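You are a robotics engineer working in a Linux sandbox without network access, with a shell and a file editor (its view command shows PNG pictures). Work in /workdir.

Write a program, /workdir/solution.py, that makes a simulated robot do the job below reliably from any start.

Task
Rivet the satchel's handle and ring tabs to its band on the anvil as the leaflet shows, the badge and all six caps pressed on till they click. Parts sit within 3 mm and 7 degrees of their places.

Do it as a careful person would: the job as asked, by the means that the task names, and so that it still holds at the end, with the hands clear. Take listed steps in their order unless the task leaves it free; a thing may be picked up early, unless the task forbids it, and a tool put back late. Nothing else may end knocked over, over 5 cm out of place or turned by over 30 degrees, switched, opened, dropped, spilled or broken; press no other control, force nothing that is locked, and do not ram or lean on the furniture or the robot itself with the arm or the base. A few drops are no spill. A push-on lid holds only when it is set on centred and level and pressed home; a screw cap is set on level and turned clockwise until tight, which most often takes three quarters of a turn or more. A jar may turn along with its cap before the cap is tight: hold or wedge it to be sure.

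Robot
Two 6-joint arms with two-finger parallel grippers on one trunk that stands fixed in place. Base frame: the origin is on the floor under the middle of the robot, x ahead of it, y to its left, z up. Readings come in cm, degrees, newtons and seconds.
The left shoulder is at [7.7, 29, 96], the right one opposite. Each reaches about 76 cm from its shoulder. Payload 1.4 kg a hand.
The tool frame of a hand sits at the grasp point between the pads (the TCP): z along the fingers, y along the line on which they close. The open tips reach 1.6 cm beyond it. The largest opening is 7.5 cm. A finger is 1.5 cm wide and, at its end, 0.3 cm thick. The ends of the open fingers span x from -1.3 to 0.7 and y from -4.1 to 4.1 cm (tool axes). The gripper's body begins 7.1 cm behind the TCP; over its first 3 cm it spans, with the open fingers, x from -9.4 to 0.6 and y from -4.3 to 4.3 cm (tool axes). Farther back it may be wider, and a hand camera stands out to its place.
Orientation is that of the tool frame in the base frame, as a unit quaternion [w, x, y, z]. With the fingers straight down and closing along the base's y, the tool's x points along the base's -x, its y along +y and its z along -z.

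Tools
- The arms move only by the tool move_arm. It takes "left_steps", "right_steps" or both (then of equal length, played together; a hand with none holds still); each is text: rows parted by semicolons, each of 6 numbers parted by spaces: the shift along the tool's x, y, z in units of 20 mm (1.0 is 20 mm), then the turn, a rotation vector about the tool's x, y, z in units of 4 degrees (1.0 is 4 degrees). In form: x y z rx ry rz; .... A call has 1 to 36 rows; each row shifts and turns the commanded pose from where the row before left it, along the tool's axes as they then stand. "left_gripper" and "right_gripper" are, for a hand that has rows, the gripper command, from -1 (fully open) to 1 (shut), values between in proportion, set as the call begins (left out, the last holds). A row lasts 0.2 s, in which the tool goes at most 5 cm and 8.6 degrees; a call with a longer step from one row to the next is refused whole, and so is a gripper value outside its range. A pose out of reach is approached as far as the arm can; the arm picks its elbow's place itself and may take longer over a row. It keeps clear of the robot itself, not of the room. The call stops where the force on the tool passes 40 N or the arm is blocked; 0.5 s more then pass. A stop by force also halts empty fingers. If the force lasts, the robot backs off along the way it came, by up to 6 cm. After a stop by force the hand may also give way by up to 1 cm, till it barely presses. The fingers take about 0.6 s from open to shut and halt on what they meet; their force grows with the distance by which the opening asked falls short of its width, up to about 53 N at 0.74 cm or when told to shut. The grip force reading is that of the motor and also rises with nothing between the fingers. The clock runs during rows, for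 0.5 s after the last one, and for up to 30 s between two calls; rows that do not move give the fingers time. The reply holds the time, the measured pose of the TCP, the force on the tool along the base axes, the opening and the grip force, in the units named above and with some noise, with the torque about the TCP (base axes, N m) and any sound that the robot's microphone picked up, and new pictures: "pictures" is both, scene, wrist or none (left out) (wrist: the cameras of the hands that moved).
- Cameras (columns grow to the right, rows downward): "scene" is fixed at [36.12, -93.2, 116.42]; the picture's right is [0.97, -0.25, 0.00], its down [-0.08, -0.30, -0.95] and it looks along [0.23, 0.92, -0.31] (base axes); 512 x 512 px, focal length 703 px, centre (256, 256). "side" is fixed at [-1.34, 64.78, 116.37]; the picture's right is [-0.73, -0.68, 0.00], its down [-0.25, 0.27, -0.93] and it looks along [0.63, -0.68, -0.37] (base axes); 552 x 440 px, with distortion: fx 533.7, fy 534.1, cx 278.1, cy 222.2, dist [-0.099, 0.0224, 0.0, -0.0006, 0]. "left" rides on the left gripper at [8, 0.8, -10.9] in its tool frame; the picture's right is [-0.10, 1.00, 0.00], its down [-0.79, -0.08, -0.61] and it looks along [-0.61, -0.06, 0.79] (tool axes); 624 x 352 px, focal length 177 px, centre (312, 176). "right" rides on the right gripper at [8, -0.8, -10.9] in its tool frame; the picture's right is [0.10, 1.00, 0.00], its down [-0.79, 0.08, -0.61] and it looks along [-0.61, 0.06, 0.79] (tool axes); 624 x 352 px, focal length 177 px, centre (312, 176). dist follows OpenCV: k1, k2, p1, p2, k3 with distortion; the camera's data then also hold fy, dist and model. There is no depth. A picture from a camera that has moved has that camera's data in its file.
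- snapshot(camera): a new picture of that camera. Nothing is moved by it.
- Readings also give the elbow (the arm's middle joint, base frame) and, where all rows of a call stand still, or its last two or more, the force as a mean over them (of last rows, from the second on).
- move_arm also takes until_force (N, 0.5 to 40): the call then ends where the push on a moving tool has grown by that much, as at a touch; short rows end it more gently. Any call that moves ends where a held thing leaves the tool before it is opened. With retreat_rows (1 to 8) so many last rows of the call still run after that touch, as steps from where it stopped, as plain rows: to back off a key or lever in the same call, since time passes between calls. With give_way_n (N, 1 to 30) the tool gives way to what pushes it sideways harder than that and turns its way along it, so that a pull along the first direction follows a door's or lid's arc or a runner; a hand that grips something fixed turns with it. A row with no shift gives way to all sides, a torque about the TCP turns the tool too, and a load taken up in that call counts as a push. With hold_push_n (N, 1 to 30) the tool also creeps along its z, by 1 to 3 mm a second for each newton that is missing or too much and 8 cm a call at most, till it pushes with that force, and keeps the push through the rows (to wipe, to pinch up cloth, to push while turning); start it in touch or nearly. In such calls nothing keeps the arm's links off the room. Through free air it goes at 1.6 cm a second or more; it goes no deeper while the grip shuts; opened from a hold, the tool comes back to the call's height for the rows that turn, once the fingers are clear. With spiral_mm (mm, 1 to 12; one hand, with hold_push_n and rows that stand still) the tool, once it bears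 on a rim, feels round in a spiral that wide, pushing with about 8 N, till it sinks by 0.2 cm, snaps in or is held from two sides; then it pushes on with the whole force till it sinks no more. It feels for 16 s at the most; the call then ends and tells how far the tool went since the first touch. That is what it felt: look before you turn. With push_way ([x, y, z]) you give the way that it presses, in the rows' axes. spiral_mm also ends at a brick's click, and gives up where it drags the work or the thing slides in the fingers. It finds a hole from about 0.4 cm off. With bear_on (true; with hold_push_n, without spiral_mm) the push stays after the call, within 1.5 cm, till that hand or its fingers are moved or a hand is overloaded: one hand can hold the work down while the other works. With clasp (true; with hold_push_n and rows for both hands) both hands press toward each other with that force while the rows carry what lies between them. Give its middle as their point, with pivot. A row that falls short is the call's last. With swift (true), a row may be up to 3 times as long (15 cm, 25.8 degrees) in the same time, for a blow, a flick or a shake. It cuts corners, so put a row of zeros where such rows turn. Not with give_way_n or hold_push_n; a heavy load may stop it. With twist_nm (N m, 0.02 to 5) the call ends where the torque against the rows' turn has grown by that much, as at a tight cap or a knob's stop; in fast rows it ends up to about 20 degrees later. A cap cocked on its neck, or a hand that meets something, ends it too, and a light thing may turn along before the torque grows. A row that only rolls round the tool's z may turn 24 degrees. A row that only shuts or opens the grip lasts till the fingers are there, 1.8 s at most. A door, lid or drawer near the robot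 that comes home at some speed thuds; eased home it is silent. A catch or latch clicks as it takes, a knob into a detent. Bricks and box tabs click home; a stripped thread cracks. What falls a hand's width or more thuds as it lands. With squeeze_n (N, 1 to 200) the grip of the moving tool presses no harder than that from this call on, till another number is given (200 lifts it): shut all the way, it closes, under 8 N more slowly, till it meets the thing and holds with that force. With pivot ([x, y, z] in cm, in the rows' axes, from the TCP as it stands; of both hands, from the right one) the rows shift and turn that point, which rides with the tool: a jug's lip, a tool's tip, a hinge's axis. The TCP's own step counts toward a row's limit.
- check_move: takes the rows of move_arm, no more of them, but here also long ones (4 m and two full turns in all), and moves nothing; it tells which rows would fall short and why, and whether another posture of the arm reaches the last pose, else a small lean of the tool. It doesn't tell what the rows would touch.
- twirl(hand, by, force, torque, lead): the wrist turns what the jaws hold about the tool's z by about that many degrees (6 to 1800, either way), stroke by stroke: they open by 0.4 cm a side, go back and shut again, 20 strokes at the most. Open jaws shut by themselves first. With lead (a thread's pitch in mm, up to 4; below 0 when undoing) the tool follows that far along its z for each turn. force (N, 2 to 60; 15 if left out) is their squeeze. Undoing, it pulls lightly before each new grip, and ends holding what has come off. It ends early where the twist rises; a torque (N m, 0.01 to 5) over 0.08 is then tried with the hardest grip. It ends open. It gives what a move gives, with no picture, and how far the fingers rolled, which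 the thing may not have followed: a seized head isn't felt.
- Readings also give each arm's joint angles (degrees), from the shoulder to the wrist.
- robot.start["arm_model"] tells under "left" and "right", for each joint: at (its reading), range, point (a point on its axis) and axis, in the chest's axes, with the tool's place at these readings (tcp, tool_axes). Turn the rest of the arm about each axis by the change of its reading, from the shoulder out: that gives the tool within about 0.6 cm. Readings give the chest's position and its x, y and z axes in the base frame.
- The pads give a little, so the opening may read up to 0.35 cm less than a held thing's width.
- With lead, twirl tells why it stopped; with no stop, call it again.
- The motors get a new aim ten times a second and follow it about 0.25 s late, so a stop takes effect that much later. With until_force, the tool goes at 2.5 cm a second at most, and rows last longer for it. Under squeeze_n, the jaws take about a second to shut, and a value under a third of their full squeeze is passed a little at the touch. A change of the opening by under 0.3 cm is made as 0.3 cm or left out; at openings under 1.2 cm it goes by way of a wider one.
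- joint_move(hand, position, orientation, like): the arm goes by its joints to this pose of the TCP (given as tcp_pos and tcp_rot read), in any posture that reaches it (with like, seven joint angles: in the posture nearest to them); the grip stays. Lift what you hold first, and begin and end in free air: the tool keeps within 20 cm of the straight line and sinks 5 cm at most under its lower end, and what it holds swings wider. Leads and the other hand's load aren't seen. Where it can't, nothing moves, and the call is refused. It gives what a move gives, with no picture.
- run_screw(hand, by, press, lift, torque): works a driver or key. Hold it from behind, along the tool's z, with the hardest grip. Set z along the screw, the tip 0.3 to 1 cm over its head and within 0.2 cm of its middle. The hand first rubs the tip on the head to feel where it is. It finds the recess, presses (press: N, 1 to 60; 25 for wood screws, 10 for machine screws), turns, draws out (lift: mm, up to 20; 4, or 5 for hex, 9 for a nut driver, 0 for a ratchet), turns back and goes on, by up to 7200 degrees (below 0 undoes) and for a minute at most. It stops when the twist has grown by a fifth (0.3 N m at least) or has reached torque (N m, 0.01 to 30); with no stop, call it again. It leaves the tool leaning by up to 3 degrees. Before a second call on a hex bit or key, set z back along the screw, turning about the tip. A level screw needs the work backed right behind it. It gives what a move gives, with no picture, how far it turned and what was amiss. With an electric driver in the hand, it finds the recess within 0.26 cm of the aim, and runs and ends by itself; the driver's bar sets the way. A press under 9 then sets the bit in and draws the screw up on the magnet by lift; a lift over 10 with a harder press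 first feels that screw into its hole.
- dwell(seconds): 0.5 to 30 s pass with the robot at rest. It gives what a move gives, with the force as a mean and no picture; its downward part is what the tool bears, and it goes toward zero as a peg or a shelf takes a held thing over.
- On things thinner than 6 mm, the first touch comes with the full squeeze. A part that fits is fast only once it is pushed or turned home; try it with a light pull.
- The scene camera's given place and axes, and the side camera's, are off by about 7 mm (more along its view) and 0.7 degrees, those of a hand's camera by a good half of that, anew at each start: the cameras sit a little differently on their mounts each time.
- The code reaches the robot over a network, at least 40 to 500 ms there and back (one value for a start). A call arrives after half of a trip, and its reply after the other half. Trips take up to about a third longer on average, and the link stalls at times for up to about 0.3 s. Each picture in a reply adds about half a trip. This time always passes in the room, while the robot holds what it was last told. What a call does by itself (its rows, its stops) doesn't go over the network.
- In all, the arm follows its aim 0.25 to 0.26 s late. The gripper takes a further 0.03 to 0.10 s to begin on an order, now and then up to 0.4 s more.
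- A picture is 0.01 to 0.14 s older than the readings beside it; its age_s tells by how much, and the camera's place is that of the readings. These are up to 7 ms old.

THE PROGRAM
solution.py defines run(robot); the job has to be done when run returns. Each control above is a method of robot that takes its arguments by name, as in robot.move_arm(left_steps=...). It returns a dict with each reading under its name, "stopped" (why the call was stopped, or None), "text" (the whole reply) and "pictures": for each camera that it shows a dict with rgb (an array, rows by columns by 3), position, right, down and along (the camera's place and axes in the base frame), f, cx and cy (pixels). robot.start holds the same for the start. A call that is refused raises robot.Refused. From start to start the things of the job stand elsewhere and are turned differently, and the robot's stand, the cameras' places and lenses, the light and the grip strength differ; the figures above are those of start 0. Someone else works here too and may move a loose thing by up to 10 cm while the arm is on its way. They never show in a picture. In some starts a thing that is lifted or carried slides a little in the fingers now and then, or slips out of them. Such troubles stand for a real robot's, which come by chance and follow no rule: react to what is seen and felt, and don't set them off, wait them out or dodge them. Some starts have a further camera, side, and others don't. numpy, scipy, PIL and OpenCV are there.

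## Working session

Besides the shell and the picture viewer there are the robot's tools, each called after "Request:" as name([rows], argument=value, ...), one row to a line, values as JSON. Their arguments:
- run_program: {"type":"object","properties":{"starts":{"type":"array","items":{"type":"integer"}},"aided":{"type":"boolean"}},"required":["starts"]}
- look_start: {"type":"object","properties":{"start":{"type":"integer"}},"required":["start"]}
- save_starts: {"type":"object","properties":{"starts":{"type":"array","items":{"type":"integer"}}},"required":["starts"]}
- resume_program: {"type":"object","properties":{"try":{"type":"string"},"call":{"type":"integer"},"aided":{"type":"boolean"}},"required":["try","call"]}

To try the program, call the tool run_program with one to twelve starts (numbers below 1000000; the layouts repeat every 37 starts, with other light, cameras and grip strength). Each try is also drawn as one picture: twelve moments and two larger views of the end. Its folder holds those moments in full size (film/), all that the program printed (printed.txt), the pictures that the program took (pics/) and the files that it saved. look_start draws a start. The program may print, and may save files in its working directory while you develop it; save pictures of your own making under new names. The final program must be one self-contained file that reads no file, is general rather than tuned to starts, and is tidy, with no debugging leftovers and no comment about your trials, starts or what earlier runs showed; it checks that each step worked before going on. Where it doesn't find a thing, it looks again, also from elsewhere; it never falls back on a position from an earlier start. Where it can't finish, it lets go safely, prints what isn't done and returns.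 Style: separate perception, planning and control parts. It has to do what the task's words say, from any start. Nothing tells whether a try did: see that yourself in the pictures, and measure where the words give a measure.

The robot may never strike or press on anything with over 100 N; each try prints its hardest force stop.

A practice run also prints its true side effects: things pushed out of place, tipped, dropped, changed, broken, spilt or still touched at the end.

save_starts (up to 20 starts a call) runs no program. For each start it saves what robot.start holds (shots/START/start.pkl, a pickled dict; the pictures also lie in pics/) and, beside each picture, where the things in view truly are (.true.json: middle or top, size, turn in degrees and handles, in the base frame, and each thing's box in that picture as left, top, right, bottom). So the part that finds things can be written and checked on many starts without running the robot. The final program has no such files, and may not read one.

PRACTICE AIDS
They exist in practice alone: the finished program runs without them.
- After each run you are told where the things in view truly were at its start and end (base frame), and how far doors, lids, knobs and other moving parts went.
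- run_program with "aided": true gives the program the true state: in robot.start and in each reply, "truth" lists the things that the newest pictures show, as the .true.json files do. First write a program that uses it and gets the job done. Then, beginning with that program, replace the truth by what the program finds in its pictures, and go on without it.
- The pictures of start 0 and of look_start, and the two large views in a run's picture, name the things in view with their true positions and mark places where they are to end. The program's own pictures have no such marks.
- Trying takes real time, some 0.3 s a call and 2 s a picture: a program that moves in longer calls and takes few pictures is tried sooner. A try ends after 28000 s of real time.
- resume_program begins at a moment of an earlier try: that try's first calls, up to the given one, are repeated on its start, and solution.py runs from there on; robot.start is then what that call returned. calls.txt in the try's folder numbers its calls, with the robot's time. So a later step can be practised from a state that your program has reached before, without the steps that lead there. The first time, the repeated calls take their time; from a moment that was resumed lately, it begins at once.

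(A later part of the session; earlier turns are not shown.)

```bash
cd /workdir && cat src/30_plan.py
```

```text
# =============================================================================================
# Planning
# =============================================================================================

TIP_CORNERS = np.array([-0.52, 0.7])  # the x of the two corners of a finger's tip
ALL_ROUND = range(0, 360, 15)

# The places from which the right hand surveys the table, each with its yaw, tilt and lean; the
# left hand takes their mirror images.
TOUR = [((30, -20, 96), 20, 0, 0), ((40, -10, 92), 10, 0, 0), ((48, -13, 89), 20, 14, 0), ((42, -10, 87), 70, 5, 0),
        ((43, -28, 88), 75, 5, 0), ((36, -18, 90), 30, 0, 24), ((36, -16, 89), 20, 0, -24), ((38, -17, 88), -45, 0, 0),
        ((26, -12, 88), 0, -8, 0), ((28, -30, 88), -10, 0, 0)]
PARKED = ((24, -42, 98), -20, 0, 0)


def station(eye, place, yaw, tilt, lean):
    """A pose that is given for the right hand, for this eye's hand."""
    side = eye.kinematics.sign
    return pointing(np.multiply(place, (1, side, 1)), yaw * side, tilt, lean * side)


class Slot:
    """The place of one part: along the anvil, above its top, and the slots on whose parts it is
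    centred. The badge and the caps stand proud of their places until they are pressed."""

    def __init__(self, shape, along, height, yaws, anchors=()):
        self.shape, self.along, self.yaws, self.anchors = shape, along, yaws, anchors
        self.proud = {BADGE: 0.14, CAP: 0.15}.get(shape, 0)
        self.height = height + self.proud
        self.ends = np.outer((-1, 1), X) * {STRIP: 12.1, BAND: 12.1, HANDLE: 9.6, BADGE: 1.1}.get(shape, 0)
        self.part, self.done = None, False

    def __str__(self):
        return "the %s at %.1f cm from the anvil's middle" % (self.shape.name, self.along)

    def goals(self, scene):
        return [scene.on_anvil(self.along, self.height, yaw) for yaw in self.yaws]

    def home(self, scene, near):
        """The goal that is turned most like a given pose, centred on the anchors as they stand."""
        goal = max(self.goals(scene), key=lambda goal: goal[:3, 0] @ near[:3, 0])
        if not self.anchors:
            return goal
        offsets = np.array([slot.part.place - scene.on_anvil(slot.along)[:3, 3] for slot in self.anchors])
        levers = np.array([slot.along - self.along for slot in self.anchors])
        turn = np.degrees(levers @ offsets @ scene.anvil.pose[:3, 1] / max(levers @ levers, 1))
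        return nudged(goal, np.r_[offsets.mean(0)[:2], 0, 0, 0, turn])


def leaflet_steps():
    """The slots in the order of the leaflet; those of one list are checked together."""
    posts = [Slot(POST, along, -DIMPLE_DEPTH, ALL_ROUND) for along in POST_PLACES]
    on_band = STRIP_THICKNESS + BAND_THICKNESS
    band = Slot(BAND, 0, STRIP_THICKNESS, (0, 180), posts)
    singles = [Slot(STRIP, 0, 0, (0, 180), posts), band, Slot(BADGE, 0, on_band, (0, 180), [band]),
               Slot(TAB, POST_PLACES[5], on_band, [0], posts[5:]), Slot(TAB, POST_PLACES[0], on_band, [180], posts[:1]),
               Slot(HANDLE, 0, on_band, (0, 180), posts[1:5]),
               *(Slot(CAP, post.along, on_band + FOOT_THICKNESS, ALL_ROUND, [post]) for post in posts[::-1])]
    return [posts[:2:-1], posts[:3], *([slot] for slot in singles)]


class Grasp:
    """A pose of the fingers on a part, the width that they hold, and how far they open for it."""

    def __init__(self, fingers, width, opening, cost=0.0):
        self.fingers, self.width, self.opening, self.cost = fingers, width, opening, cost
        self.point_in_part = apply(fingers, FINGER_END * Z)


def pinch(point, yaw, tilt, pad_x, pad_height=0.0, lean=0.0):
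    """The pose of fingers that have this point of their pads at the given point."""
    return pointing(point, yaw, tilt, lean) @ pose((-pad_x, 0, pad_height - FINGER_END))


def corner_drop(pad_x, tilt):
    """How far the lowest corner of tilted fingertips is below this point of their ends."""
    return np.max((TIP_CORNERS - pad_x) * np.sin(np.radians(tilt)))


def pinch_down_to(level, along, yaw, tilt, lean=0.0, pad_x=None):
    """The pose of fingers whose lowest corner is on this level, beside the given x."""
    pad_x = np.interp(tilt, (-15, 5), (0.0, 0.35)) if pad_x is None else pad_x
    return pinch((along, 0, level + corner_drop(pad_x, tilt)), yaw, tilt, pad_x, 0, lean)


def tilt_cost(tilt):
    return ((tilt - 5) / 30) ** 2 + max(tilt - 45, -20 - tilt, 0) / 3


@functools.cache
def grasps_of(shape):
    """The ways to hold a part for putting it in its place."""
    tilts = np.r_[-34, -30:51:5, 53]
    if shape is POST:
        return [Grasp(pinch_down_to(level, 0, yaw, tilt), 0.36, 1.8, cost + tilt_cost(tilt))
                for yaw in ALL_ROUND for tilt in tilts for level, cost in ((0.75, 0), (1.05, 5))]
    if shape is CAP:
        return ([Grasp(pinch_down_to(0.14, 0, yaw, tilt), 1.14, 2.3, tilt_cost(tilt))
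                 for yaw in ALL_ROUND for tilt in tilts]
                + [Grasp(pinch_down_to(0.1, 0, yaw, tilt, 0, pad_x), 1.14, 1.9, 3 + tilt_cost(tilt))
                   for yaw in ALL_ROUND for tilt, pad_x in ((20, -0.4), (30, -0.15), (40, 0.05))])
    if shape in (STRIP, BAND):
        width = np.ptp(shape.corners[:, 1])
        return [Grasp(pinch_down_to(-0.45 - 0.03 * abs(lean), along, yaw, tilt, lean), width, width + 1.4,
                      tilt_cost(tilt) + (along / 5) ** 2 + abs(lean) / 2)
                for yaw in (0, 180) for tilt in tilts[4:-1] for along in np.arange(-11, 11.1) for lean in (0, -7, 7, -14, 14)]
    if shape is HANDLE:
        return [Grasp(pinch((0, 0, 4.46), yaw, tilt, 0, 0.9, lean), 1.72, 3.6, tilt_cost(tilt) + (lean / 20) ** 2)
                for yaw in (0, 180) for tilt in tilts for lean in np.arange(-60, 61, 7.5)]
    if shape is TAB:
        return ([Grasp(pinch((RING, 0, 1.7), yaw, tilt, 0.1), 0.34, 1.8, tilt_cost(tilt))
                 for yaw in (-90, 90) for tilt in tilts]
                + [Grasp(pinch_down_to(0.45, RING, yaw, tilt), 3.0, 4.4, 1 + tilt_cost(tilt))
                   for yaw in (0, 180) for tilt in tilts])
    return [Grasp(pinch_down_to(0.08, 0, yaw, tilt), width, width + 1.4, cost + tilt_cost(tilt))
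            for yaws, width, cost in (((0, 180), 1.76, 0), ((-90, 90), 3.92, 3)) for yaw in yaws for tilt in tilts]


def fallen_grasps(body, turns=(-90, 90)):
    """The ways to hold a fallen post or cap by its head; unless other turns are given, across the
    head, for turning it about its y axis."""
    middle = apply(body.pose, (0, 0, POST_HEAD / 2 if body.shape is POST else 0.42))
    rise = middle[2] - max(apply(body.pose, body.shape.corners)[:, 2].min(), TABLE) - 0.12
    grasps = []
    for turn, tilt in itertools.product(turns, range(-33, 52, 6)):
        pad_x = np.interp(tilt, (-27, 45), (0.05, 0.3))
        pad_height = (rise - corner_drop(pad_x, tilt)) / np.cos(np.radians(tilt))
        fingers = pinch(middle, heading(body.pose[:3, 1]) + turn, tilt, pad_x, pad_height)
        grasps.append(Grasp(inverse(body.pose) @ fingers, 1.12, 2.2, (wrap(turn, 90) / 15) ** 2))
    return grasps


@functools.cache
def pushes_on(shape):
    """The ways to set the fingertips on the top of a part."""
    top = shape.corners[:, 2].max() * Z
    return [Grasp(pinch(top, yaw, tilt, np.interp(tilt, (4, 16), (0.1, 0.6))), 0.3, 0.3, (tilt / 10) ** 2)
            for yaw in ALL_ROUND for tilt in range(0, 49, 4)]


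def clearance(shape, placed, obstacles):
    """The least gap between a shape at a pose and the obstacles, up to 1.5 cm."""
    edges = apply(placed, shape.edges)
    gap = 1.5
    for body in obstacles:
        near = edges[norm(edges - apply(body.pose, body.shape.middle)) < body.shape.radius + 1.5]
        if len(near):
            gap = min(gap, body.shape.distance(apply(inverse(body.pose), near)),
                      shape.distance(apply(inverse(placed) @ body.pose, body.shape.edges)))
    return gap


def clearance_above(shape, placed, obstacles):
    """As clearance, also on the way down to that pose."""
    return min(clearance(shape, shifted(placed, rise * Z), obstacles) for rise in (0, 1.3, 3))


class Transfer:
    """One carry of a part: the hand, its grasp, and the poses at which it takes and leaves the part."""

    def __init__(self, eye, grasp, start, goal, cost):
        self.eye, self.grasp, self.start, self.goal, self.cost = eye, grasp, start, goal, cost


class Planner:
    """Chooses hands, grasps, stopovers and viewpoints that suit the arms and keep clear of things."""

    FRONT, BACK, LEFT = -20, 19, 34  # how far the table is free, in the frame of the bench

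    def __init__(self, scene, eyes):
        self.scene, self.eyes = scene, eyes

    def strain(self, eye, fingers):
        """How awkward each of these poses is for the arm; infinite where it is out of reach."""
        kinematics, corners = eye.kinematics, gripper(2.0).outermost
        heights = fingers[..., 2, :3] @ corners.T + fingers[..., 2, 3:] - TABLE
        free = np.all(heights > np.interp(FINGER_END - corners[:, 2], (0, 6), (0.06, 0.45)), -1)
        fingers, costs = fingers[free], np.where(free, 0.0, np.inf)
        for rise in (0, 2.5):
            joints = kinematics.joints(shifted(fingers, rise * Z - eye.errors[16:])) - eye.errors[:6]
            room = kinematics.margins(joints) - [5, 5, 7, 4, 4, 4]
            tight = np.maximum(1 - room / [15, 15, 49, 15, 15, 15], 0) ** 2 @ [1, 1, 3.8, 1, 1, 1]
            folded = np.sum(np.maximum((joints[:, [0, 2]] - [60, 135]) / 12, 0) ** 2, -1)
            gap = kinematics.trunk_gap(shifted(fingers, rise * Z))
            near_trunk = 4 * np.maximum(1 - gap / 4, 0) ** 2
            costs[free] += np.where((room.min(-1) > 0) & (gap > 0.5), tight + folded + near_trunk, np.inf)
        fingers = inverse(self.scene.bench) @ fingers
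        x, y, z = np.moveaxis(fingers[:, :3, :3] @ corners.T + fingers[:, :3, 3:], 1, 0)
        costs[free] += 2 * np.maximum(x - self.BACK - 0.3 * z, 0).max(-1) + 0.2 * np.maximum(y - self.LEFT - z, 0).max(-1)
        return costs

    def strains(self, eye, places, holds, place_costs=0):
        """The strain of each hold on a part at each of these poses."""
        batches = np.array_split(np.reshape(places, (-1, 1, 4, 4)), len(places) * len(holds) // 5000 + 1)
        return np.vstack([self.strain(eye, batch @ holds) for batch in batches]) + np.reshape(place_costs, (-1, 1))

    def transfers(self, start, goals, grasps, obstacles, goal_costs=0):
        """Yields the ways to carry a part from start to one of the goals, about the best first."""
        crowdings = {}

        def crowding(fingers, opening):
            key = opening, fingers.round(2).tobytes()
            if key not in crowdings:
                gap = clearance_above(gripper(round(opening, 1)), fingers, obstacles)
                crowdings[key] = 6 * max(1 - gap / 0.6, 0) ** 2 + 20 * (gap < 0.02) if gap > -0.15 else np.inf
            return crowdings[key]

        @functools.cache
        def blindness(eye, grasp):
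            cameras = [shifted(start @ grasp.fingers @ inverse(eye.grip), rise * Z)[:3, 3] for rise in (1.2, 3)]
            spot = apply(start, [grasp.point_in_part])
            return sum(3 * any(body.shape.hides(body.pose, camera, spot, 0.3)[0] for body in obstacles
                               if body.shape in (HANDLE, TAB, ANVIL, BADGE, BAND, STRIP)) for camera in cameras)

        options = []
        holds = np.array([grasp.fingers for grasp in grasps])
        for eye in self.eyes:
            costs = self.strain(eye, start @ holds) + [grasp.cost for grasp in grasps]
            usable = np.flatnonzero(np.isfinite(costs))
            costs = costs[usable] + self.strains(eye, goals, holds[usable], goal_costs)
            options += [(costs[k, j], eye, grasps[usable[j]], goals[k]) for k, j in np.argwhere(np.isfinite(costs))]
        options.sort(key=lambda option: option[0])
        waiting = []
        for cost, eye, grasp, goal in options:
            while waiting and waiting[-1].cost <= cost:
                yield waiting.pop()
            cost += crowding(start @ grasp.fingers, grasp.opening)
            if np.isfinite(cost):
                cost += crowding(goal @ grasp.fingers, grasp.width + 0.3) + blindness(eye, grasp)
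            if np.isfinite(cost):
                waiting = sorted([*waiting, Transfer(eye, grasp, start, goal, cost)], key=lambda transfer: -transfer.cost)
        yield from reversed(waiting)

    def prospects(self, starts, goals, grasps, goal_costs=0):
        """The cost of the best transfer from each of the starts, leaving obstacles aside."""
        holds = np.array([grasp.fingers for grasp in grasps])
        return np.min([(self.strains(eye, starts, holds) + [grasp.cost for grasp in grasps]
                        + self.strains(eye, goals, holds, goal_costs).min(0, initial=np.inf)).min(1)
                       for eye in self.eyes], 0)

    def free_spots(self, body, count=6):
        """Places on the bare table in front of the anvil, apart from each other, with the most room round them."""
        spots = apply(self.scene.bench, [(-x, y, 0) for x in range(6, 17, 2) for y in range(-18, 19, 2)])
        others = np.vstack([apply(other.pose, other.shape.edges) for other in self.scene.standing(body)])
        room = np.array([min(norm((others - spot)[:, :2]).min(), 6) for spot in spots]) - 0.01 * norm(spots - body.place)
        chosen = []
        for _ in range(count):
            chosen.append(spots[room.argmax()])
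            room[norm(spots - chosen[-1]) < 7] = -np.inf
        return chosen

    def rests(self, body, tilts=(0,), drops=(0,)):
        """Poses in which a part can be let go, and their costs, which grow from tilt to tilt: on the
        bare table or, for the long flat parts, across the block, where their ends can be taken again."""
        poses, costs = [], []
        blocks = [other for other in self.scene.fixtures if other.shape is BLOCK and body.shape in (STRIP, BAND)]
        others = self.scene.standing(body, *blocks)
        flats = ([block.pose @ pose((0, y, BLOCK_TOP), yaw * Z)
                  for block in blocks for y in (0, -4, 4) for yaw in (0, -15, 15, 180, 165, 195)]
                 or [pose(spot, yaw * Z) for spot in self.free_spots(body) for yaw in ALL_ROUND])
        for flat in flats:
            front = apply(inverse(self.scene.bench) @ flat, body.shape.corners)[:, 0].min()
            gap = clearance(body.shape, flat, others)
            if gap > 0.15 if blocks else gap > 1.0 and front > self.FRONT:
                for tilt, drop in itertools.product(tilts, drops):
                    turn = pose(turn=tilt * Y)
                    poses.append(flat @ shifted(turn, (drop - apply(turn, body.shape.corners)[:, 2].min()) * Z))
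                    costs.append(0.5 * tilts.index(tilt) ** 2 + 3 * drop)
        return poses, costs

    def deliveries(self, body, goals):
        """Yields the ways to carry an upright part straight to one of the goals."""
        return self.transfers(body.pose, goals, grasps_of(body.shape), self.scene.standing(body))

    def stopovers(self, body, goals):
        """Yields the ways to carry a part to a place from which it gets to one of the goals more easily."""
        rests, _ = self.rests(body)
        grasps = grasps_of(body.shape)
        return self.transfers(body.pose, rests, grasps, self.scene.standing(body), self.prospects(rests, goals, grasps))

    def returns(self, body, start, grasps):
        """Yields the ways to put a part back where it came from, or else on the bare table."""
        rests, costs = self.rests(body)
        return self.transfers(start, [body.berth, *rests], grasps, self.scene.standing(body), [-3, *costs])

    def rightings(self, body, detour_cost):
        """Yields the ways to turn a fallen post or cap onto its base or, if it stands on its top,
        onto its side, and the ways to lay it where that is done more easily."""
        tilt, obstacles = tilt_of(body.pose), self.scene.standing(body)
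        rests, costs = self.rests(body, (90, 96, 99, 102) if tilt > 140 else (0, 12, 24, 34), (0.05, 0.25, 0.6))
        spins = [Body(body.shape, body.pose @ pose(turn=spin * Z)) for spin in (range(0, 180, 15) if tilt > 170 else [0])]
        options = [self.transfers(spun.pose, rests, fallen_grasps(spun), obstacles, costs) for spun in spins]
        layings, _ = self.rests(body, [tilt], [0.05])
        grasps = fallen_grasps(body, range(0, 360, 18) if body.shape is CAP else (-90, 90, -70, 70, -110, 110))
        detours = self.prospects(layings, rests, fallen_grasps(body), costs) + detour_cost
        return heapq.merge(*options, self.transfers(body.pose, layings, grasps, obstacles, detours), key=lambda t: t.cost)

    def in_the_way(self):
        """The loose parts that the band would cover or touch on the anvil."""
        inward = inverse(self.scene.anvil.pose)
        return [body for body in self.scene.loose if body.shape in (CAP, TAB)
                and np.all(abs(apply(inward @ body.pose, body.shape.edges))[:, :2] < (15.5, 3.0), 1).any()]

    def sweep_places(self):
        """Places from whose near views the whole table round the anvil is seen."""
        return [apply(self.scene.bench, (x, y, 0)) for x, y in (
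            (-12, 22), (10, 22), (10, 8), (-12, 8), (-12, -8), (10, -8), (10, -24), (-12, -24))]

    def lookout(self, place):
        """The point over a place at which to look so that the hand keeps above whatever may be there."""
        height = 1.5 if self.scene.count(HANDLE) else 5.5
        return np.r_[place[:2], max(TABLE + height, level_at(place, self.scene.supports()) + 0.5)]

    def view_poses(self, eye, place, apart_from, along, extra_cost):
        """Yields poses from which a camera sees a place closely, from other sides than the given
        views, and rather along this direction."""
        stances = list(itertools.product(ALL_ROUND, range(-20, 51, 10), (1.5, 3.5, 6), (0, 4)))
        poses = np.array([pose(place, yaw * Z) @ pointing((beyond, 0, 4.6 - 0.02 * tilt + rise), 0, tilt)
                          for yaw, tilt, beyond, rise in stances])
        cameras = poses @ inverse(eye.grip)
        sights = place - cameras[:, :3, 3]
        costs = extra_cost + self.strain(eye, poses) + (norm(sights) / 9) ** 2 + 4 * unit(sights)[:, 2] ** 2
        costs += [0.3 * max(-tilt, tilt - 40, 0) for _, tilt, _, _ in stances] - 20 * unit(sights) @ along
        costs[dot(unit(sights), cameras[:, :3, 2]) < 0.82] = np.inf
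        for view in apart_from:
            costs += 8 * np.maximum(unit(sights * [1, 1, 0]) @ unit((place - view.camera[:3, 3]) * [1, 1, 0]), 0) ** 2
        obstacles = self.scene.standing()
        for k in np.argsort(costs):
            if np.isfinite(costs[k]) and clearance_above(LOOKING_HAND, poses[k], obstacles) > 1.2:
                yield costs[k], eye, poses[k]
```

```bash
cd /workdir && cat src/40_arm.py
```

```text
# =============================================================================================
# Control
# =============================================================================================


class Arm:
    """Moves one arm. Targets are true poses of the fingers; aims are poses as the motors read them."""

    COMPLIANCE = np.array([0.65, 0.65, 0.67, 4.9, 4.7, 4.7])  # degrees per N m
    BACKLASH = np.array([0.11, 0, 0, 0, 0, 0])  # of the joints that no weight holds to one side

    def __init__(self, robot, hand):
        self.robot, self.hand = robot, hand
        self.eye = Eye(hand, robot.start)
        self.kinematics = self.eye.kinematics
        self.drift = np.zeros(6)  # the slack of the joints in the latest picture
        self.joints = self.kinematics.joints(read_tool(robot.start, hand))
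        self.snaps = 0
        self.note(robot.start)
        self.aim = self.kinematics.tool(self.joints)
        self.lead = np.eye(4)  # from the aim, as it is counted here, to what the motors are really told

    def note(self, reply):
        self.reply = reply
        motors = self.kinematics.joints(read_tool(reply, self.hand))
        self.eye.lash = np.clip(self.joints - motors, -self.BACKLASH, self.BACKLASH)
        self.joints = motors + self.eye.lash
        self.opening = reply[self.hand + "_grip_width"]
        self.force = np.array(reply.get(self.hand + "_mean force", reply[self.hand + "_ft_force"]))
        self.snaps += any(line.startswith("heard") and ("snap" in line or "click" in line)
                          for line in reply.get("text", "").splitlines())

    @property
    def fingers(self):
        return self.eye.fingers(self.joints + self.drift)

    def command(self, target):
        """The aim at which an arm without friction would have its fingers at the target."""
        return self.kinematics.tool(self.eye.joints_for(target) - self.drift)

    def row(self, aim):
        """The row that takes the aim there, rounded as the robot rounds it."""
        step = inverse(self.aim) @ aim
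        shift, turn = step[:3, 3].round(2), turn_of(step).round(2)
        if max(norm(shift), norm(turn)) < 0.025:
            return "0 0 0 0 0 0"
        self.aim = self.aim @ pose(shift, turn)
        return " ".join("%g" % value for value in np.r_[shift / 2, turn / 4])

    def play(self, aims, rest=2, opening=None, look=False, **options):
        """Plays the aims, one a row, and rests for some rows; tells whether all were played."""
        aims = [*aims, *[aims[-1] if aims else self.aim] * rest]
        if opening is not None:
            options[self.hand + "_gripper"] = float(np.clip(1 - opening / 3.75, -1, 1))
        for first in range(0, len(aims), 36):
            if look and first + 36 >= len(aims):
                options["pictures"] = "wrist"
            start = self.aim
            options[self.hand + "_steps"] = ";".join(self.row(aim) for aim in aims[first:first + 36])
            try:
                self.note(self.robot.move_arm(**options))
            except self.robot.Refused as refusal:
                self.aim = start
                raise Trouble("a move was refused: %s" % refusal)
            if self.reply["stopped"] or "out of reach" in self.reply["text"]:
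                self.aim = self.kinematics.tool(self.joints)
                if self.reply["stopped"]:  # the motors are now told just this pose
                    self.aim = inverse(self.lead) @ self.aim
                return False
        return True

    def recount(self, twist):
        """Counts the aim as lying elsewhere by this twist, so that later moves end less far by it."""
        aim = nudged(self.aim, twist)
        self.lead, self.aim = self.lead @ self.aim @ inverse(aim), aim

    def follow(self, gain):
        """Counts the aim as being nearer to where the arm is, so that later moves make up for its lag."""
        self.recount(gain * twist_between(self.aim, self.kinematics.tool(self.joints)))

    def line(self, start, end, pace=1.0):
        """Aims that lead from start to end in a straight line; pace is in cm a row."""
        twist = twist_between(start, end)
        count = int(max(norm(twist[:3]) / pace, norm(twist[3:]) / 7.5)) + 1
        return [nudged(start, twist * (k + 1) / count) for k in range(count)]

    def raised(self, aim, floor, corners):
        """The aim lifted until these corners of the tool frame are above the floor, drawn in if
        that is out of reach, and kept off the trunk."""
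        lowest = apply(self.eye.fingers(self.kinematics.joints(aim)), corners)[:, 2].min()
        aim = shifted(aim, max(floor - lowest, 0) * Z)
        inward = unit((self.kinematics.base - aim[:3, 3]) * [1, 1, 0])
        for _ in range(40):
            if self.kinematics.joints(aim)[2] < 30:
                aim = shifted(aim, 0.25 * inward)
            elif self.kinematics.trunk_gap(aim) < 2:
                aim = shifted(aim, (0.25, 0, 0.15))
            else:
                break
        return aim

    def route(self, start, end, floor, corners):
        """Aims that lead up, across with all joints turning evenly, and down."""
        twist = twist_between(start, end)
        if norm(twist[:2]) < 1.5 and norm(twist[3:]) < 8:
            return self.line(start, end)
        first, last = self.kinematics.joints(start), self.kinematics.joints(end)
        count = int(max(norm(twist[:3]) / 3, norm(twist[3:]) / 6, abs(last - first).max() / 6)) + 2
        across = [self.raised(self.kinematics.tool(joints), floor, corners) for joints in np.linspace(first, last, count)]
        aims = self.line(start, across[0], 2.0) + across[:1]
        for aim in across[1:] + across[-1:]:
            aims += self.line(aims[-1], aim, 4.5)
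        return aims + self.line(aims[-1], end, 1.5)

    def travel(self, target, floor, corners, **options):
        """Goes to the target by way of the floor; the fingers open or shut only once they are up there."""
        up = self.raised(self.aim, floor, corners)
        if abs(options.get("opening", self.opening) - self.opening) > 0.5 and up[2, 3] > self.aim[2, 3] + 1:
            self.play(self.line(self.aim, up, 2.0), rest=0)
        if not self.play(self.route(self.aim, self.command(target), floor, corners), **options):
            print('TRAVEL', said(self))  #D
            raise Trouble("the %s arm was stopped on its way" % self.hand)

    def can_travel(self, targets, floor, corners):
        """Whether the robot would let the arm travel to these targets, one after the other."""
        start, rows = self.aim, []
        for target in targets:
            aims = self.route(self.aim, self.command(target), floor, corners)
            rows += [self.row(aims[k]) for k in np.unique(np.linspace(0, len(aims) - 1, 14).round().astype(int))]
        self.aim = start
        text = self.robot.check_move(**{self.hand + "_steps": ";".join(rows)})["text"]
        if "short" in text: print('  refused', self.hand, text[:150])  #D
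        return "short" not in text

    def reach(self, target, gain=0.0, pace=0.5, **options):
        """Goes straight to the target, making up for this share of the present lag."""
        self.follow(gain)
        return self.play(self.line(self.aim, self.command(target), pace), **options)

    def settle(self, target, across, height=0.08, tries=8):
        """Shifts about until the fingertips are near their place at the target, or meet something;
        returns how far they are from there."""
        for attempt in range(tries + 1):
            error = apply(self.fingers, FINGER_END * Z) - apply(target, FINGER_END * Z)
            slack = 1 + 0.1 * attempt
            near = norm(error[:2]) < across * slack and abs(error[2]) < height * slack
            if near or attempt == tries or norm(self.force) > 7:
                return norm(error)
            self.reach(target, 0.5)

    def lift(self, height):
        """Goes up, and also forward if the trunk is in the way."""
        if not self.play(self.line(self.aim, shifted(self.aim, height * Z), 0.5)) and "body" in self.reply["text"]:
            self.play(self.line(self.aim, shifted(self.aim, (5, 0, height)), 0.5))

    def grip(self, opening, squeeze=200, **options):
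        """Shuts or opens the fingers and gives them time."""
        self.play([], rest=8 if opening == 0 else 4, opening=opening, squeeze_n=squeeze, **options)

    def pushing(self, target, point, force):
        """The aim at which the fingers stay at the target while they push down on a point."""
        joints = self.eye.joints_for(target) - self.drift
        _, axes, pivots = self.kinematics.chain(joints)
        torques = np.cross(axes, point - self.eye.errors[16:] - pivots) @ (-0.01 * force * Z)
        return self.kinematics.tool(joints + self.COMPLIANCE * torques)

    def touch(self, target, point, force, clear=0.3, **options):
        """Hops onto the target and leans lightly on a point there. The aim hops much higher than
        the fingers do, as friction holds them back both ways. Tells whether that went smoothly."""
        top, above, down = (self.command(shifted(target, height * Z)) for height in (clear + 1.1, clear, 0))
        rise = shifted(self.aim, max(top[2, 3] - self.aim[2, 3], 0) * Z)
        return self.play([*self.line(self.aim, rise, 0.8), *self.line(rise, top, 0.5), *self.line(top, above, 0.6),
                          *self.line(above, down, 0.2), *self.line(down, self.pushing(target, point, force), 0.3)],
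                         **options)

    def press(self, target, point, force):
        """Leans on a point, pushes briefly with this force and eases off; tells whether it snapped."""
        snaps, aims = self.snaps, [self.aim]
        for each in (*np.arange(3, min(force, 20), 3), force, force, force / 2, force / 4, 2):
            aims += self.line(aims[-1], self.pushing(target, point, each), 3.5)
        self.play(aims[1:], squeeze_n=200)
        print('   press', force, self.fingers[:3, 3] - target[:3, 3], self.force, said(self))  #D
        return self.snaps > snaps

    def allow_for(self, error):
        """Makes later moves end less far by this twist, as far as it is level and small."""
        limits = np.array([0.2, 0.2, 0, 0, 0, 0.6])
        self.recount(np.clip(error, -limits, limits))

    def view(self):
        if self.hand not in self.reply["pictures"]:
            self.play([], rest=1, look=True)
        return View(self.eye, self.reply)
```

```bash
cd /workdir && cat src/50_hands.py
```

```text
class Astray(Trouble):
    """Parts are not where, or not what, they were thought to be."""

    def __init__(self, bodies, place):
        super().__init__("a %s is not where it should be" % bodies[0].shape.name)
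        self.bodies, self.place = bodies, place


class Hands:
    """Takes parts up and sets them down, with the pictures guiding the arms."""

    SQUEEZE, FIRM_SQUEEZE, TOUCH = 30, 50, 3.6  # the forces of grips and of a dab, in N
    PRESSES = (20, 25, 29, 33, 36, 39)

    def __init__(self, robot):
        self.arms = {hand: Arm(robot, hand) for hand in ("right", "left")}
        self.arm = self.arms["left"]
        self.scene = self.planner = self.watch = None
        self.held = self.transfer = self.width = None
        self.hold = None  # the pose of the held part in the tool frame since it last slid

    @property
    def snaps(self):
        return sum(arm.snaps for arm in self.arms.values())

    def headroom(self):
        """The height above which the way is free, and the corners of the hand and its load."""
        floor = TABLE + 10 if self.scene is None else max(self.scene.top(), TABLE + 4) + 2
        load = [apply(self.held.pose, self.held.shape.corners)] if self.held else []
        return floor, np.vstack([gripper(LOOKING).corners, *load])

    def go(self, target, **options):
        self.arm.travel(target, *self.headroom(), **options)

    def park(self):
        self.go(station(self.arm.eye, *PARKED))

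    def use(self, eye):
        """Makes this eye's arm the working one, and takes the other out of its way."""
        if self.arm.eye is not eye:
            self.park()
        self.arm = self.arms[eye.hand]
        return self.arm

    def can_go(self, eye, *targets):
        return self.use(eye).can_travel(targets, *self.headroom())

    def first_possible(self, transfers):
        """The first of the transfers that the robot would let its arm make, or None."""
        refused = []
        for transfer in itertools.takewhile(lambda _: len(refused) < 40, itertools.islice(transfers, 400)):
            targets = np.array([transfer.start, transfer.goal]) @ transfer.grasp.fingers
            if all(eye is not transfer.eye or abs(targets - other)[:, :3, :3].max() > 0.2
                   or abs(targets - other).max() > 3 for eye, other in refused):
                if self.can_go(transfer.eye, *targets):
                    return transfer
                refused.append((transfer.eye, targets))
        return None

    def tour(self):
        """Views of the whole table from well above it."""
        views = []
        for arm in self.arms.values():
            self.use(arm.eye)
            for stop in TOUR:
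                self.go(station(arm.eye, *stop), rest=4, opening=7.5, look=True)
                views.append(arm.view())
        return views

    def see(self, trust=1.0):
        view = self.watch.add(self.arm.view())
        self.arm.drift = self.arm.drift + trust * (view.slack - self.arm.drift)
        keep(view, self)  #D
        return view

    def visit(self, target, unsure=(), **options):
        """Goes to the target and has a first look from there."""
        self.go(target, look=True, **options)
        self.watch = Watch(self.scene, unsure)
        return self.see()

    def look_round(self, place, count, unsure=(), along=0 * Z):
        """Up to so many near views of a place, from different sides, or else along a direction."""
        views, self.watch = [], Watch(self.scene, unsure)
        for _ in range(count):
            options = heapq.merge(*(self.planner.view_poses(arm.eye, place, views, along, 3 * (arm is not self.arm))
                                    for arm in self.arms.values()), key=lambda option: option[0])
            for _, eye, target in itertools.islice(options, 30):
                if self.can_go(eye, target):
                    self.go(target, opening=LOOKING, look=True)
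                    views.append(self.see())
                    break
        return views

    def pick(self, body, transfer):
        arm, grasp = self.use(transfer.eye), transfer.grasp
        body.pose = transfer.start

        def above(height):
            return shifted(body.pose @ grasp.fingers, height * Z)

        def gap():
            return clearance(gripper(round(grasp.opening, 1)), above(0), self.scene.standing(body))

        planned_gap = gap()
        views = [self.visit(above(3), [body], opening=grasp.opening)]
        refind(body, views, self.scene.bodies())
        if body.shape in ROUND: print('  gold %.2f' % gold_match(body, views), describe(reidentify(body, views, self.scene.standing(body))))  #D
        print(' seen', twist_between(transfer.start, body.pose), body.fits, TR(arm, body))  #D
        if belies(views[0], body, self.scene.bodies(), 7):
            raise Astray([body], transfer.start[:3, 3])
        arm.reach(above(2), 1)
        arm.reach(above(1.2), 0.6, look=True)
        views.append(self.see())
        refine(body, views, self.scene.bodies(), (2, 1.5))
        if gap() < min(0.05, planned_gap - 0.08):
            raise Trouble("there is no room for the fingers at the %s" % body.shape.name)
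        arm.reach(above(0.5), 0.5)
        arm.reach(above(0), 0.4)
        miss = arm.settle(above(0), 0.12)
        print(' at grasp err', twist_between(above(0), arm.fingers), arm.force)  #D
        if miss > 0.5:
            raise Astray([body], body.place)
        self.shut_on(body, grasp)
        self.transfer = transfer
        arm.lift(2.5)
        self.check_grip()

    def shut_on(self, body, grasp):
        """Shuts the fingers on a part and finds how it sits between them."""
        arm = self.arm
        squeeze = self.FIRM_SQUEEZE if body.shape is HANDLE else self.SQUEEZE
        arm.grip(0, squeeze, look=True)
        if body.shape is POST and arm.opening > grasp.width + 0.3:  # on the head instead of the shaft
            print(' shut on head', arm.opening)  #D
            arm.grip(grasp.opening)
            arm.lift(0.7)
            arm.grip(0, squeeze, look=True)
        print(' shut w %.2f of %.2f' % (arm.opening, grasp.width), said(arm))  #D
        view, stood = self.see(), body.pose
        held = inverse(view.fingers) @ stood
        body.pose, body.holder = shifted(held, -apply(held, grasp.point_in_part)[1] * Y), arm.eye
        track_shutting(body, view, self.scene.bodies())
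        print('  in hand', twist_between(held, body.pose), 'w', self.arm.opening, terr(self.arm, body, view))  #D
        if not 0.75 * grasp.width - 0.1 < arm.opening < grasp.width + 0.3 or belies(view, body, self.scene.bodies(), 40):
            body.pose, body.holder = stood, None
            arm.grip(grasp.opening)
            raise Astray([body], body.place)
        if body in self.scene.loose:
            body.berth = stood
        self.held, self.hold, self.width = body, body.pose, arm.opening

    def check_grip(self):
        """Makes sure that the part is still between the fingers."""
        if self.arm.opening < 0.5 * self.width:
            body, self.held = self.held, None
            print('LOST', body.shape.name, self.arm.opening, self.arm.fingers[:3, 3], said(self.arm), TR(self.arm, body))  #D
            raise Astray([body], self.arm.fingers[:3, 3])

    def check_hold(self, view):
        """Finds how the part sits between the fingers now."""
        self.check_grip()
        body = self.held
        body.pose = self.hold
        track(body, view, self.scene.bodies())
        print('  in hand', body.fits, twist_between(self.hold, body.pose), 'w', self.arm.opening, terr(self.arm, body, view))  #D
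        if norm(apply(body.pose, body.shape.outermost) - apply(self.hold, body.shape.outermost)).max() > 0.15:
            self.hold = body.pose

    def carrying(self, goal):
        """The pose of the fingers that brings the held part to the goal."""
        body, transfer = self.held, self.transfer
        fingers = goal @ inverse(body.pose)
        if body.shape in ROUND:
            spin = turn_of(transfer.goal @ transfer.grasp.fingers @ inverse(fingers)) @ goal[:3, 2]
            fingers = goal @ pose(turn=spin * Z) @ inverse(body.pose)
        return fingers

    def carry(self, aside=0 * Z):
        """Brings the held part to well above its goal."""
        self.check_hold(self.visit(self.carrying(shifted(self.transfer.goal, 3 * Z + aside))))

    def come_down(self, goal, height):
        """Brings the held part down to this height over goal() in short steps, learning the arm's lag."""
        for step, extra in enumerate((1.0, 0.6, 0.3, 0.0)):
            self.arm.reach(self.carrying(shifted(goal(), (height + extra) * Z)), max(1 / (step + 1), 0.4), look=step == 2)
            if step == 2:
                self.check_hold(self.see())

    def dab(self, goal, gain, sink=0.0):
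        """Sets the held part down lightly at the goal, or as much lower as it may sink, and learns
        this share of the miss; tells whether the part came to rest there. A post or cap hides its
        place, so only the other parts are looked at."""
        arm, target, look = self.arm, self.carrying(goal), self.held.shape not in ROUND
        smooth = arm.touch(shifted(target, -sink * Z), goal[:3, 3], self.TOUCH - 4.5 * sink, 0.3 + sink, look=look)
        self.check_grip()
        miss = twist_between(target, arm.fingers)
        arm.allow_for(gain * miss * smooth)
        if not smooth:
            print('   KICK', said(arm))  #D
            arm.lift(2.5)
            return False
        if look:
            self.watch = Watch(self.scene)
            self.check_hold(self.see(0.5))
        print('   dab', miss[:3], 'seen', twist_between(goal, (VV[-1] if look else arm).fingers @ self.held.pose), 'h %.2f' % self.height(), arm.force.round(1), *said(arm))  #D
        return norm(miss[:2]) < 0.6

    def height(self):
        """How high the held part is by the joints' readings alone, which tell small changes best."""
        return apply(self.arm.eye.fingers(self.arm.joints), self.hold[:3, 3])[2]

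    def count_level(self, level):
        """Counts the held part as slid along the line of sight until it is at this height; a picture
        tells least how far off it is."""
        fingers, body = self.arm.fingers, self.held
        rise = level - apply(fingers, body.place)[2]
        ray = unit(apply(fingers, body.place) - (fingers @ inverse(self.arm.eye.grip))[:3, 3])
        shift = ray * np.clip(rise, -0.6, 0.6) * ray[2] / (ray[2] ** 2 + 0.17)
        self.hold = body.pose = shifted(body.pose, (*shift[:2], rise) @ fingers[:3, :3])
        print('   levelled', shift, terr(self.arm, self.held, VV[-1]))  #D

    def feel_round(self, entry, sink, has_entered, first):
        """Dabs along a stretch of a spiral round entry(); tells whether the held part has entered."""
        for attempt in range(first, first + 8):
            offset = 0.035 * np.sqrt(attempt) * np.array([np.cos(2.4 * attempt), np.sin(2.4 * attempt), 0])
            if not self.dab(shifted(entry(), offset), max(0.25, 0.6 / (1 + 0.5 * (attempt - first))), sink):
                break
            if has_entered():
                print('  DABS', self.held.shape.name, self.arm.hand, attempt + 1)  #D
                return True
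        return False

    def thread(self, entry, ends):
        """Feels for the posts' tips at entry() until these ends of the held part are well over them."""
        def has_entered():
            errors = apply(self.arm.fingers @ self.held.pose, ends) - apply(entry(), ends)
            print('    ends', errors.ravel())  #D
            return errors[:, 2].max() < -0.25

        for first in range(0, 32, 8):
            self.come_down(entry, 0.4)
            if self.feel_round(entry, 0.45, has_entered, first):
                return
        raise Trouble("the %s does not go over its posts" % self.held.shape.name)

    def insert(self, entry, depth, enough):
        """Feels for entry(), a hole of this depth, until the held part sinks by enough. If the hole
        is shallow, a dab beside it tells first how high the part stands when it has missed."""
        def has_entered():
            misses.append(self.height())
            return enough < np.median(misses[:-1]) - misses[-1] < 2 * depth

        place, shallow = entry()[:3, 3], depth < 0.3
        outward = unit((place - self.arm.kinematics.base) * [1, 1, 0])
        beside = 0.45 * shallow * outward * (1 if outward @ (self.scene.anvil.place - place) > 0.5 else -1)
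        for first in range(0, 32, 8):
            self.come_down(lambda: shifted(entry(), beside), 0.4)
            if shallow:
                if not self.dab(shifted(entry(), beside), 0.6):
                    continue
                self.count_level(place[2])
            misses = [self.height() + place[2] - apply(self.arm.fingers, self.held.place)[2]]
            if self.feel_round(entry, depth + 0.05, has_entered, first):
                return
        raise Trouble("the %s does not go into its place" % self.held.shape.name)

    def press_held(self):
        """Presses the held part on where it stands, harder each time; tells whether it has snapped."""
        arm = self.arm
        target = arm.fingers
        for force in self.PRESSES:
            snapped = arm.press(target, apply(target, self.held.place), force)
            moved = twist_between(target, arm.fingers)
            if snapped or arm.reply["stopped"] or norm(moved[:3]) > 0.5:
                break
        print('  SNAPHELD', self.held.shape.name, snapped, force, 'tilt %.0f' % angle_between(target[:3, 2], -Z), 'r %.0f' % norm((target[:3, 3] - arm.kinematics.base)[:2]), 'w', arm.opening, moved)  #D
        return snapped

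    def let_go(self):
        arm, body = self.arm, self.held
        body.pose, body.holder, self.held = arm.fingers @ body.pose, None, None
        arm.reach(shifted(arm.fingers, 0.1 * Z), opening=self.width + 0.9, rest=3)
        arm.lift(3)

    def set_down(self):
        """Lets the held part go at its goal, where that needs no fitting."""
        body, goal = self.held, self.transfer.goal
        self.come_down(lambda: goal, 0.1)
        self.arm.settle(self.carrying(shifted(goal, 0.05 * Z)), 0.4, 0.06, 4)
        self.let_go()
        body.pose = levelled(body.pose, goal)

    def press_home(self, body):
        """Presses on a part with the fingertips, harder each time; tells whether it has snapped."""
        push = self.first_possible(self.planner.transfers(body.pose, [body.pose], pushes_on(body.shape),
                                                          self.scene.standing(body)))
        if push is None:
            raise Trouble("no hand gets at the %s" % body.shape.name)
        arm = self.arm
        print('PUSH', plan_text(body, push), 'r %.0f' % norm((body.place - arm.kinematics.base)[:2]))  #D

        def above(height):
            return shifted(push.goal @ push.grasp.fingers, body.place - push.goal[:3, 3] + height * Z)

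        self.visit(above(2.5), opening=0.35, squeeze_n=200)
        for step, height in enumerate((1.6, 1.1, 0.7)):
            arm.reach(above(height), 1 / (step + 1), look=step == 1)
            if step == 1:
                self.see()
        top = body.place + body.shape.corners[:, 2].max() * Z
        for _ in range(6):
            arm.touch(above(0), top, self.TOUCH)
            error = twist_between(above(0), arm.fingers)
            print('   on top', error[:3], arm.force, arm.opening)  #D
            if norm(error[:2]) < 0.15:
                break
            arm.allow_for(0.5 * error)
        if norm(error[:3]) > 0.45 or arm.opening > 0.8:
            raise Trouble("the fingertips do not get onto the %s" % body.shape.name)
        target = shifted(above(0), error[:3])
        for force in self.PRESSES:
            snapped = arm.press(target, top, force)
            if snapped or arm.reply["stopped"] or norm(twist_between(target, arm.fingers)[:3]) > 0.35:
                break
        print('  SNAP', body.shape.name, snapped, force)  #D
        arm.lift(2.5)
        return snapped
```

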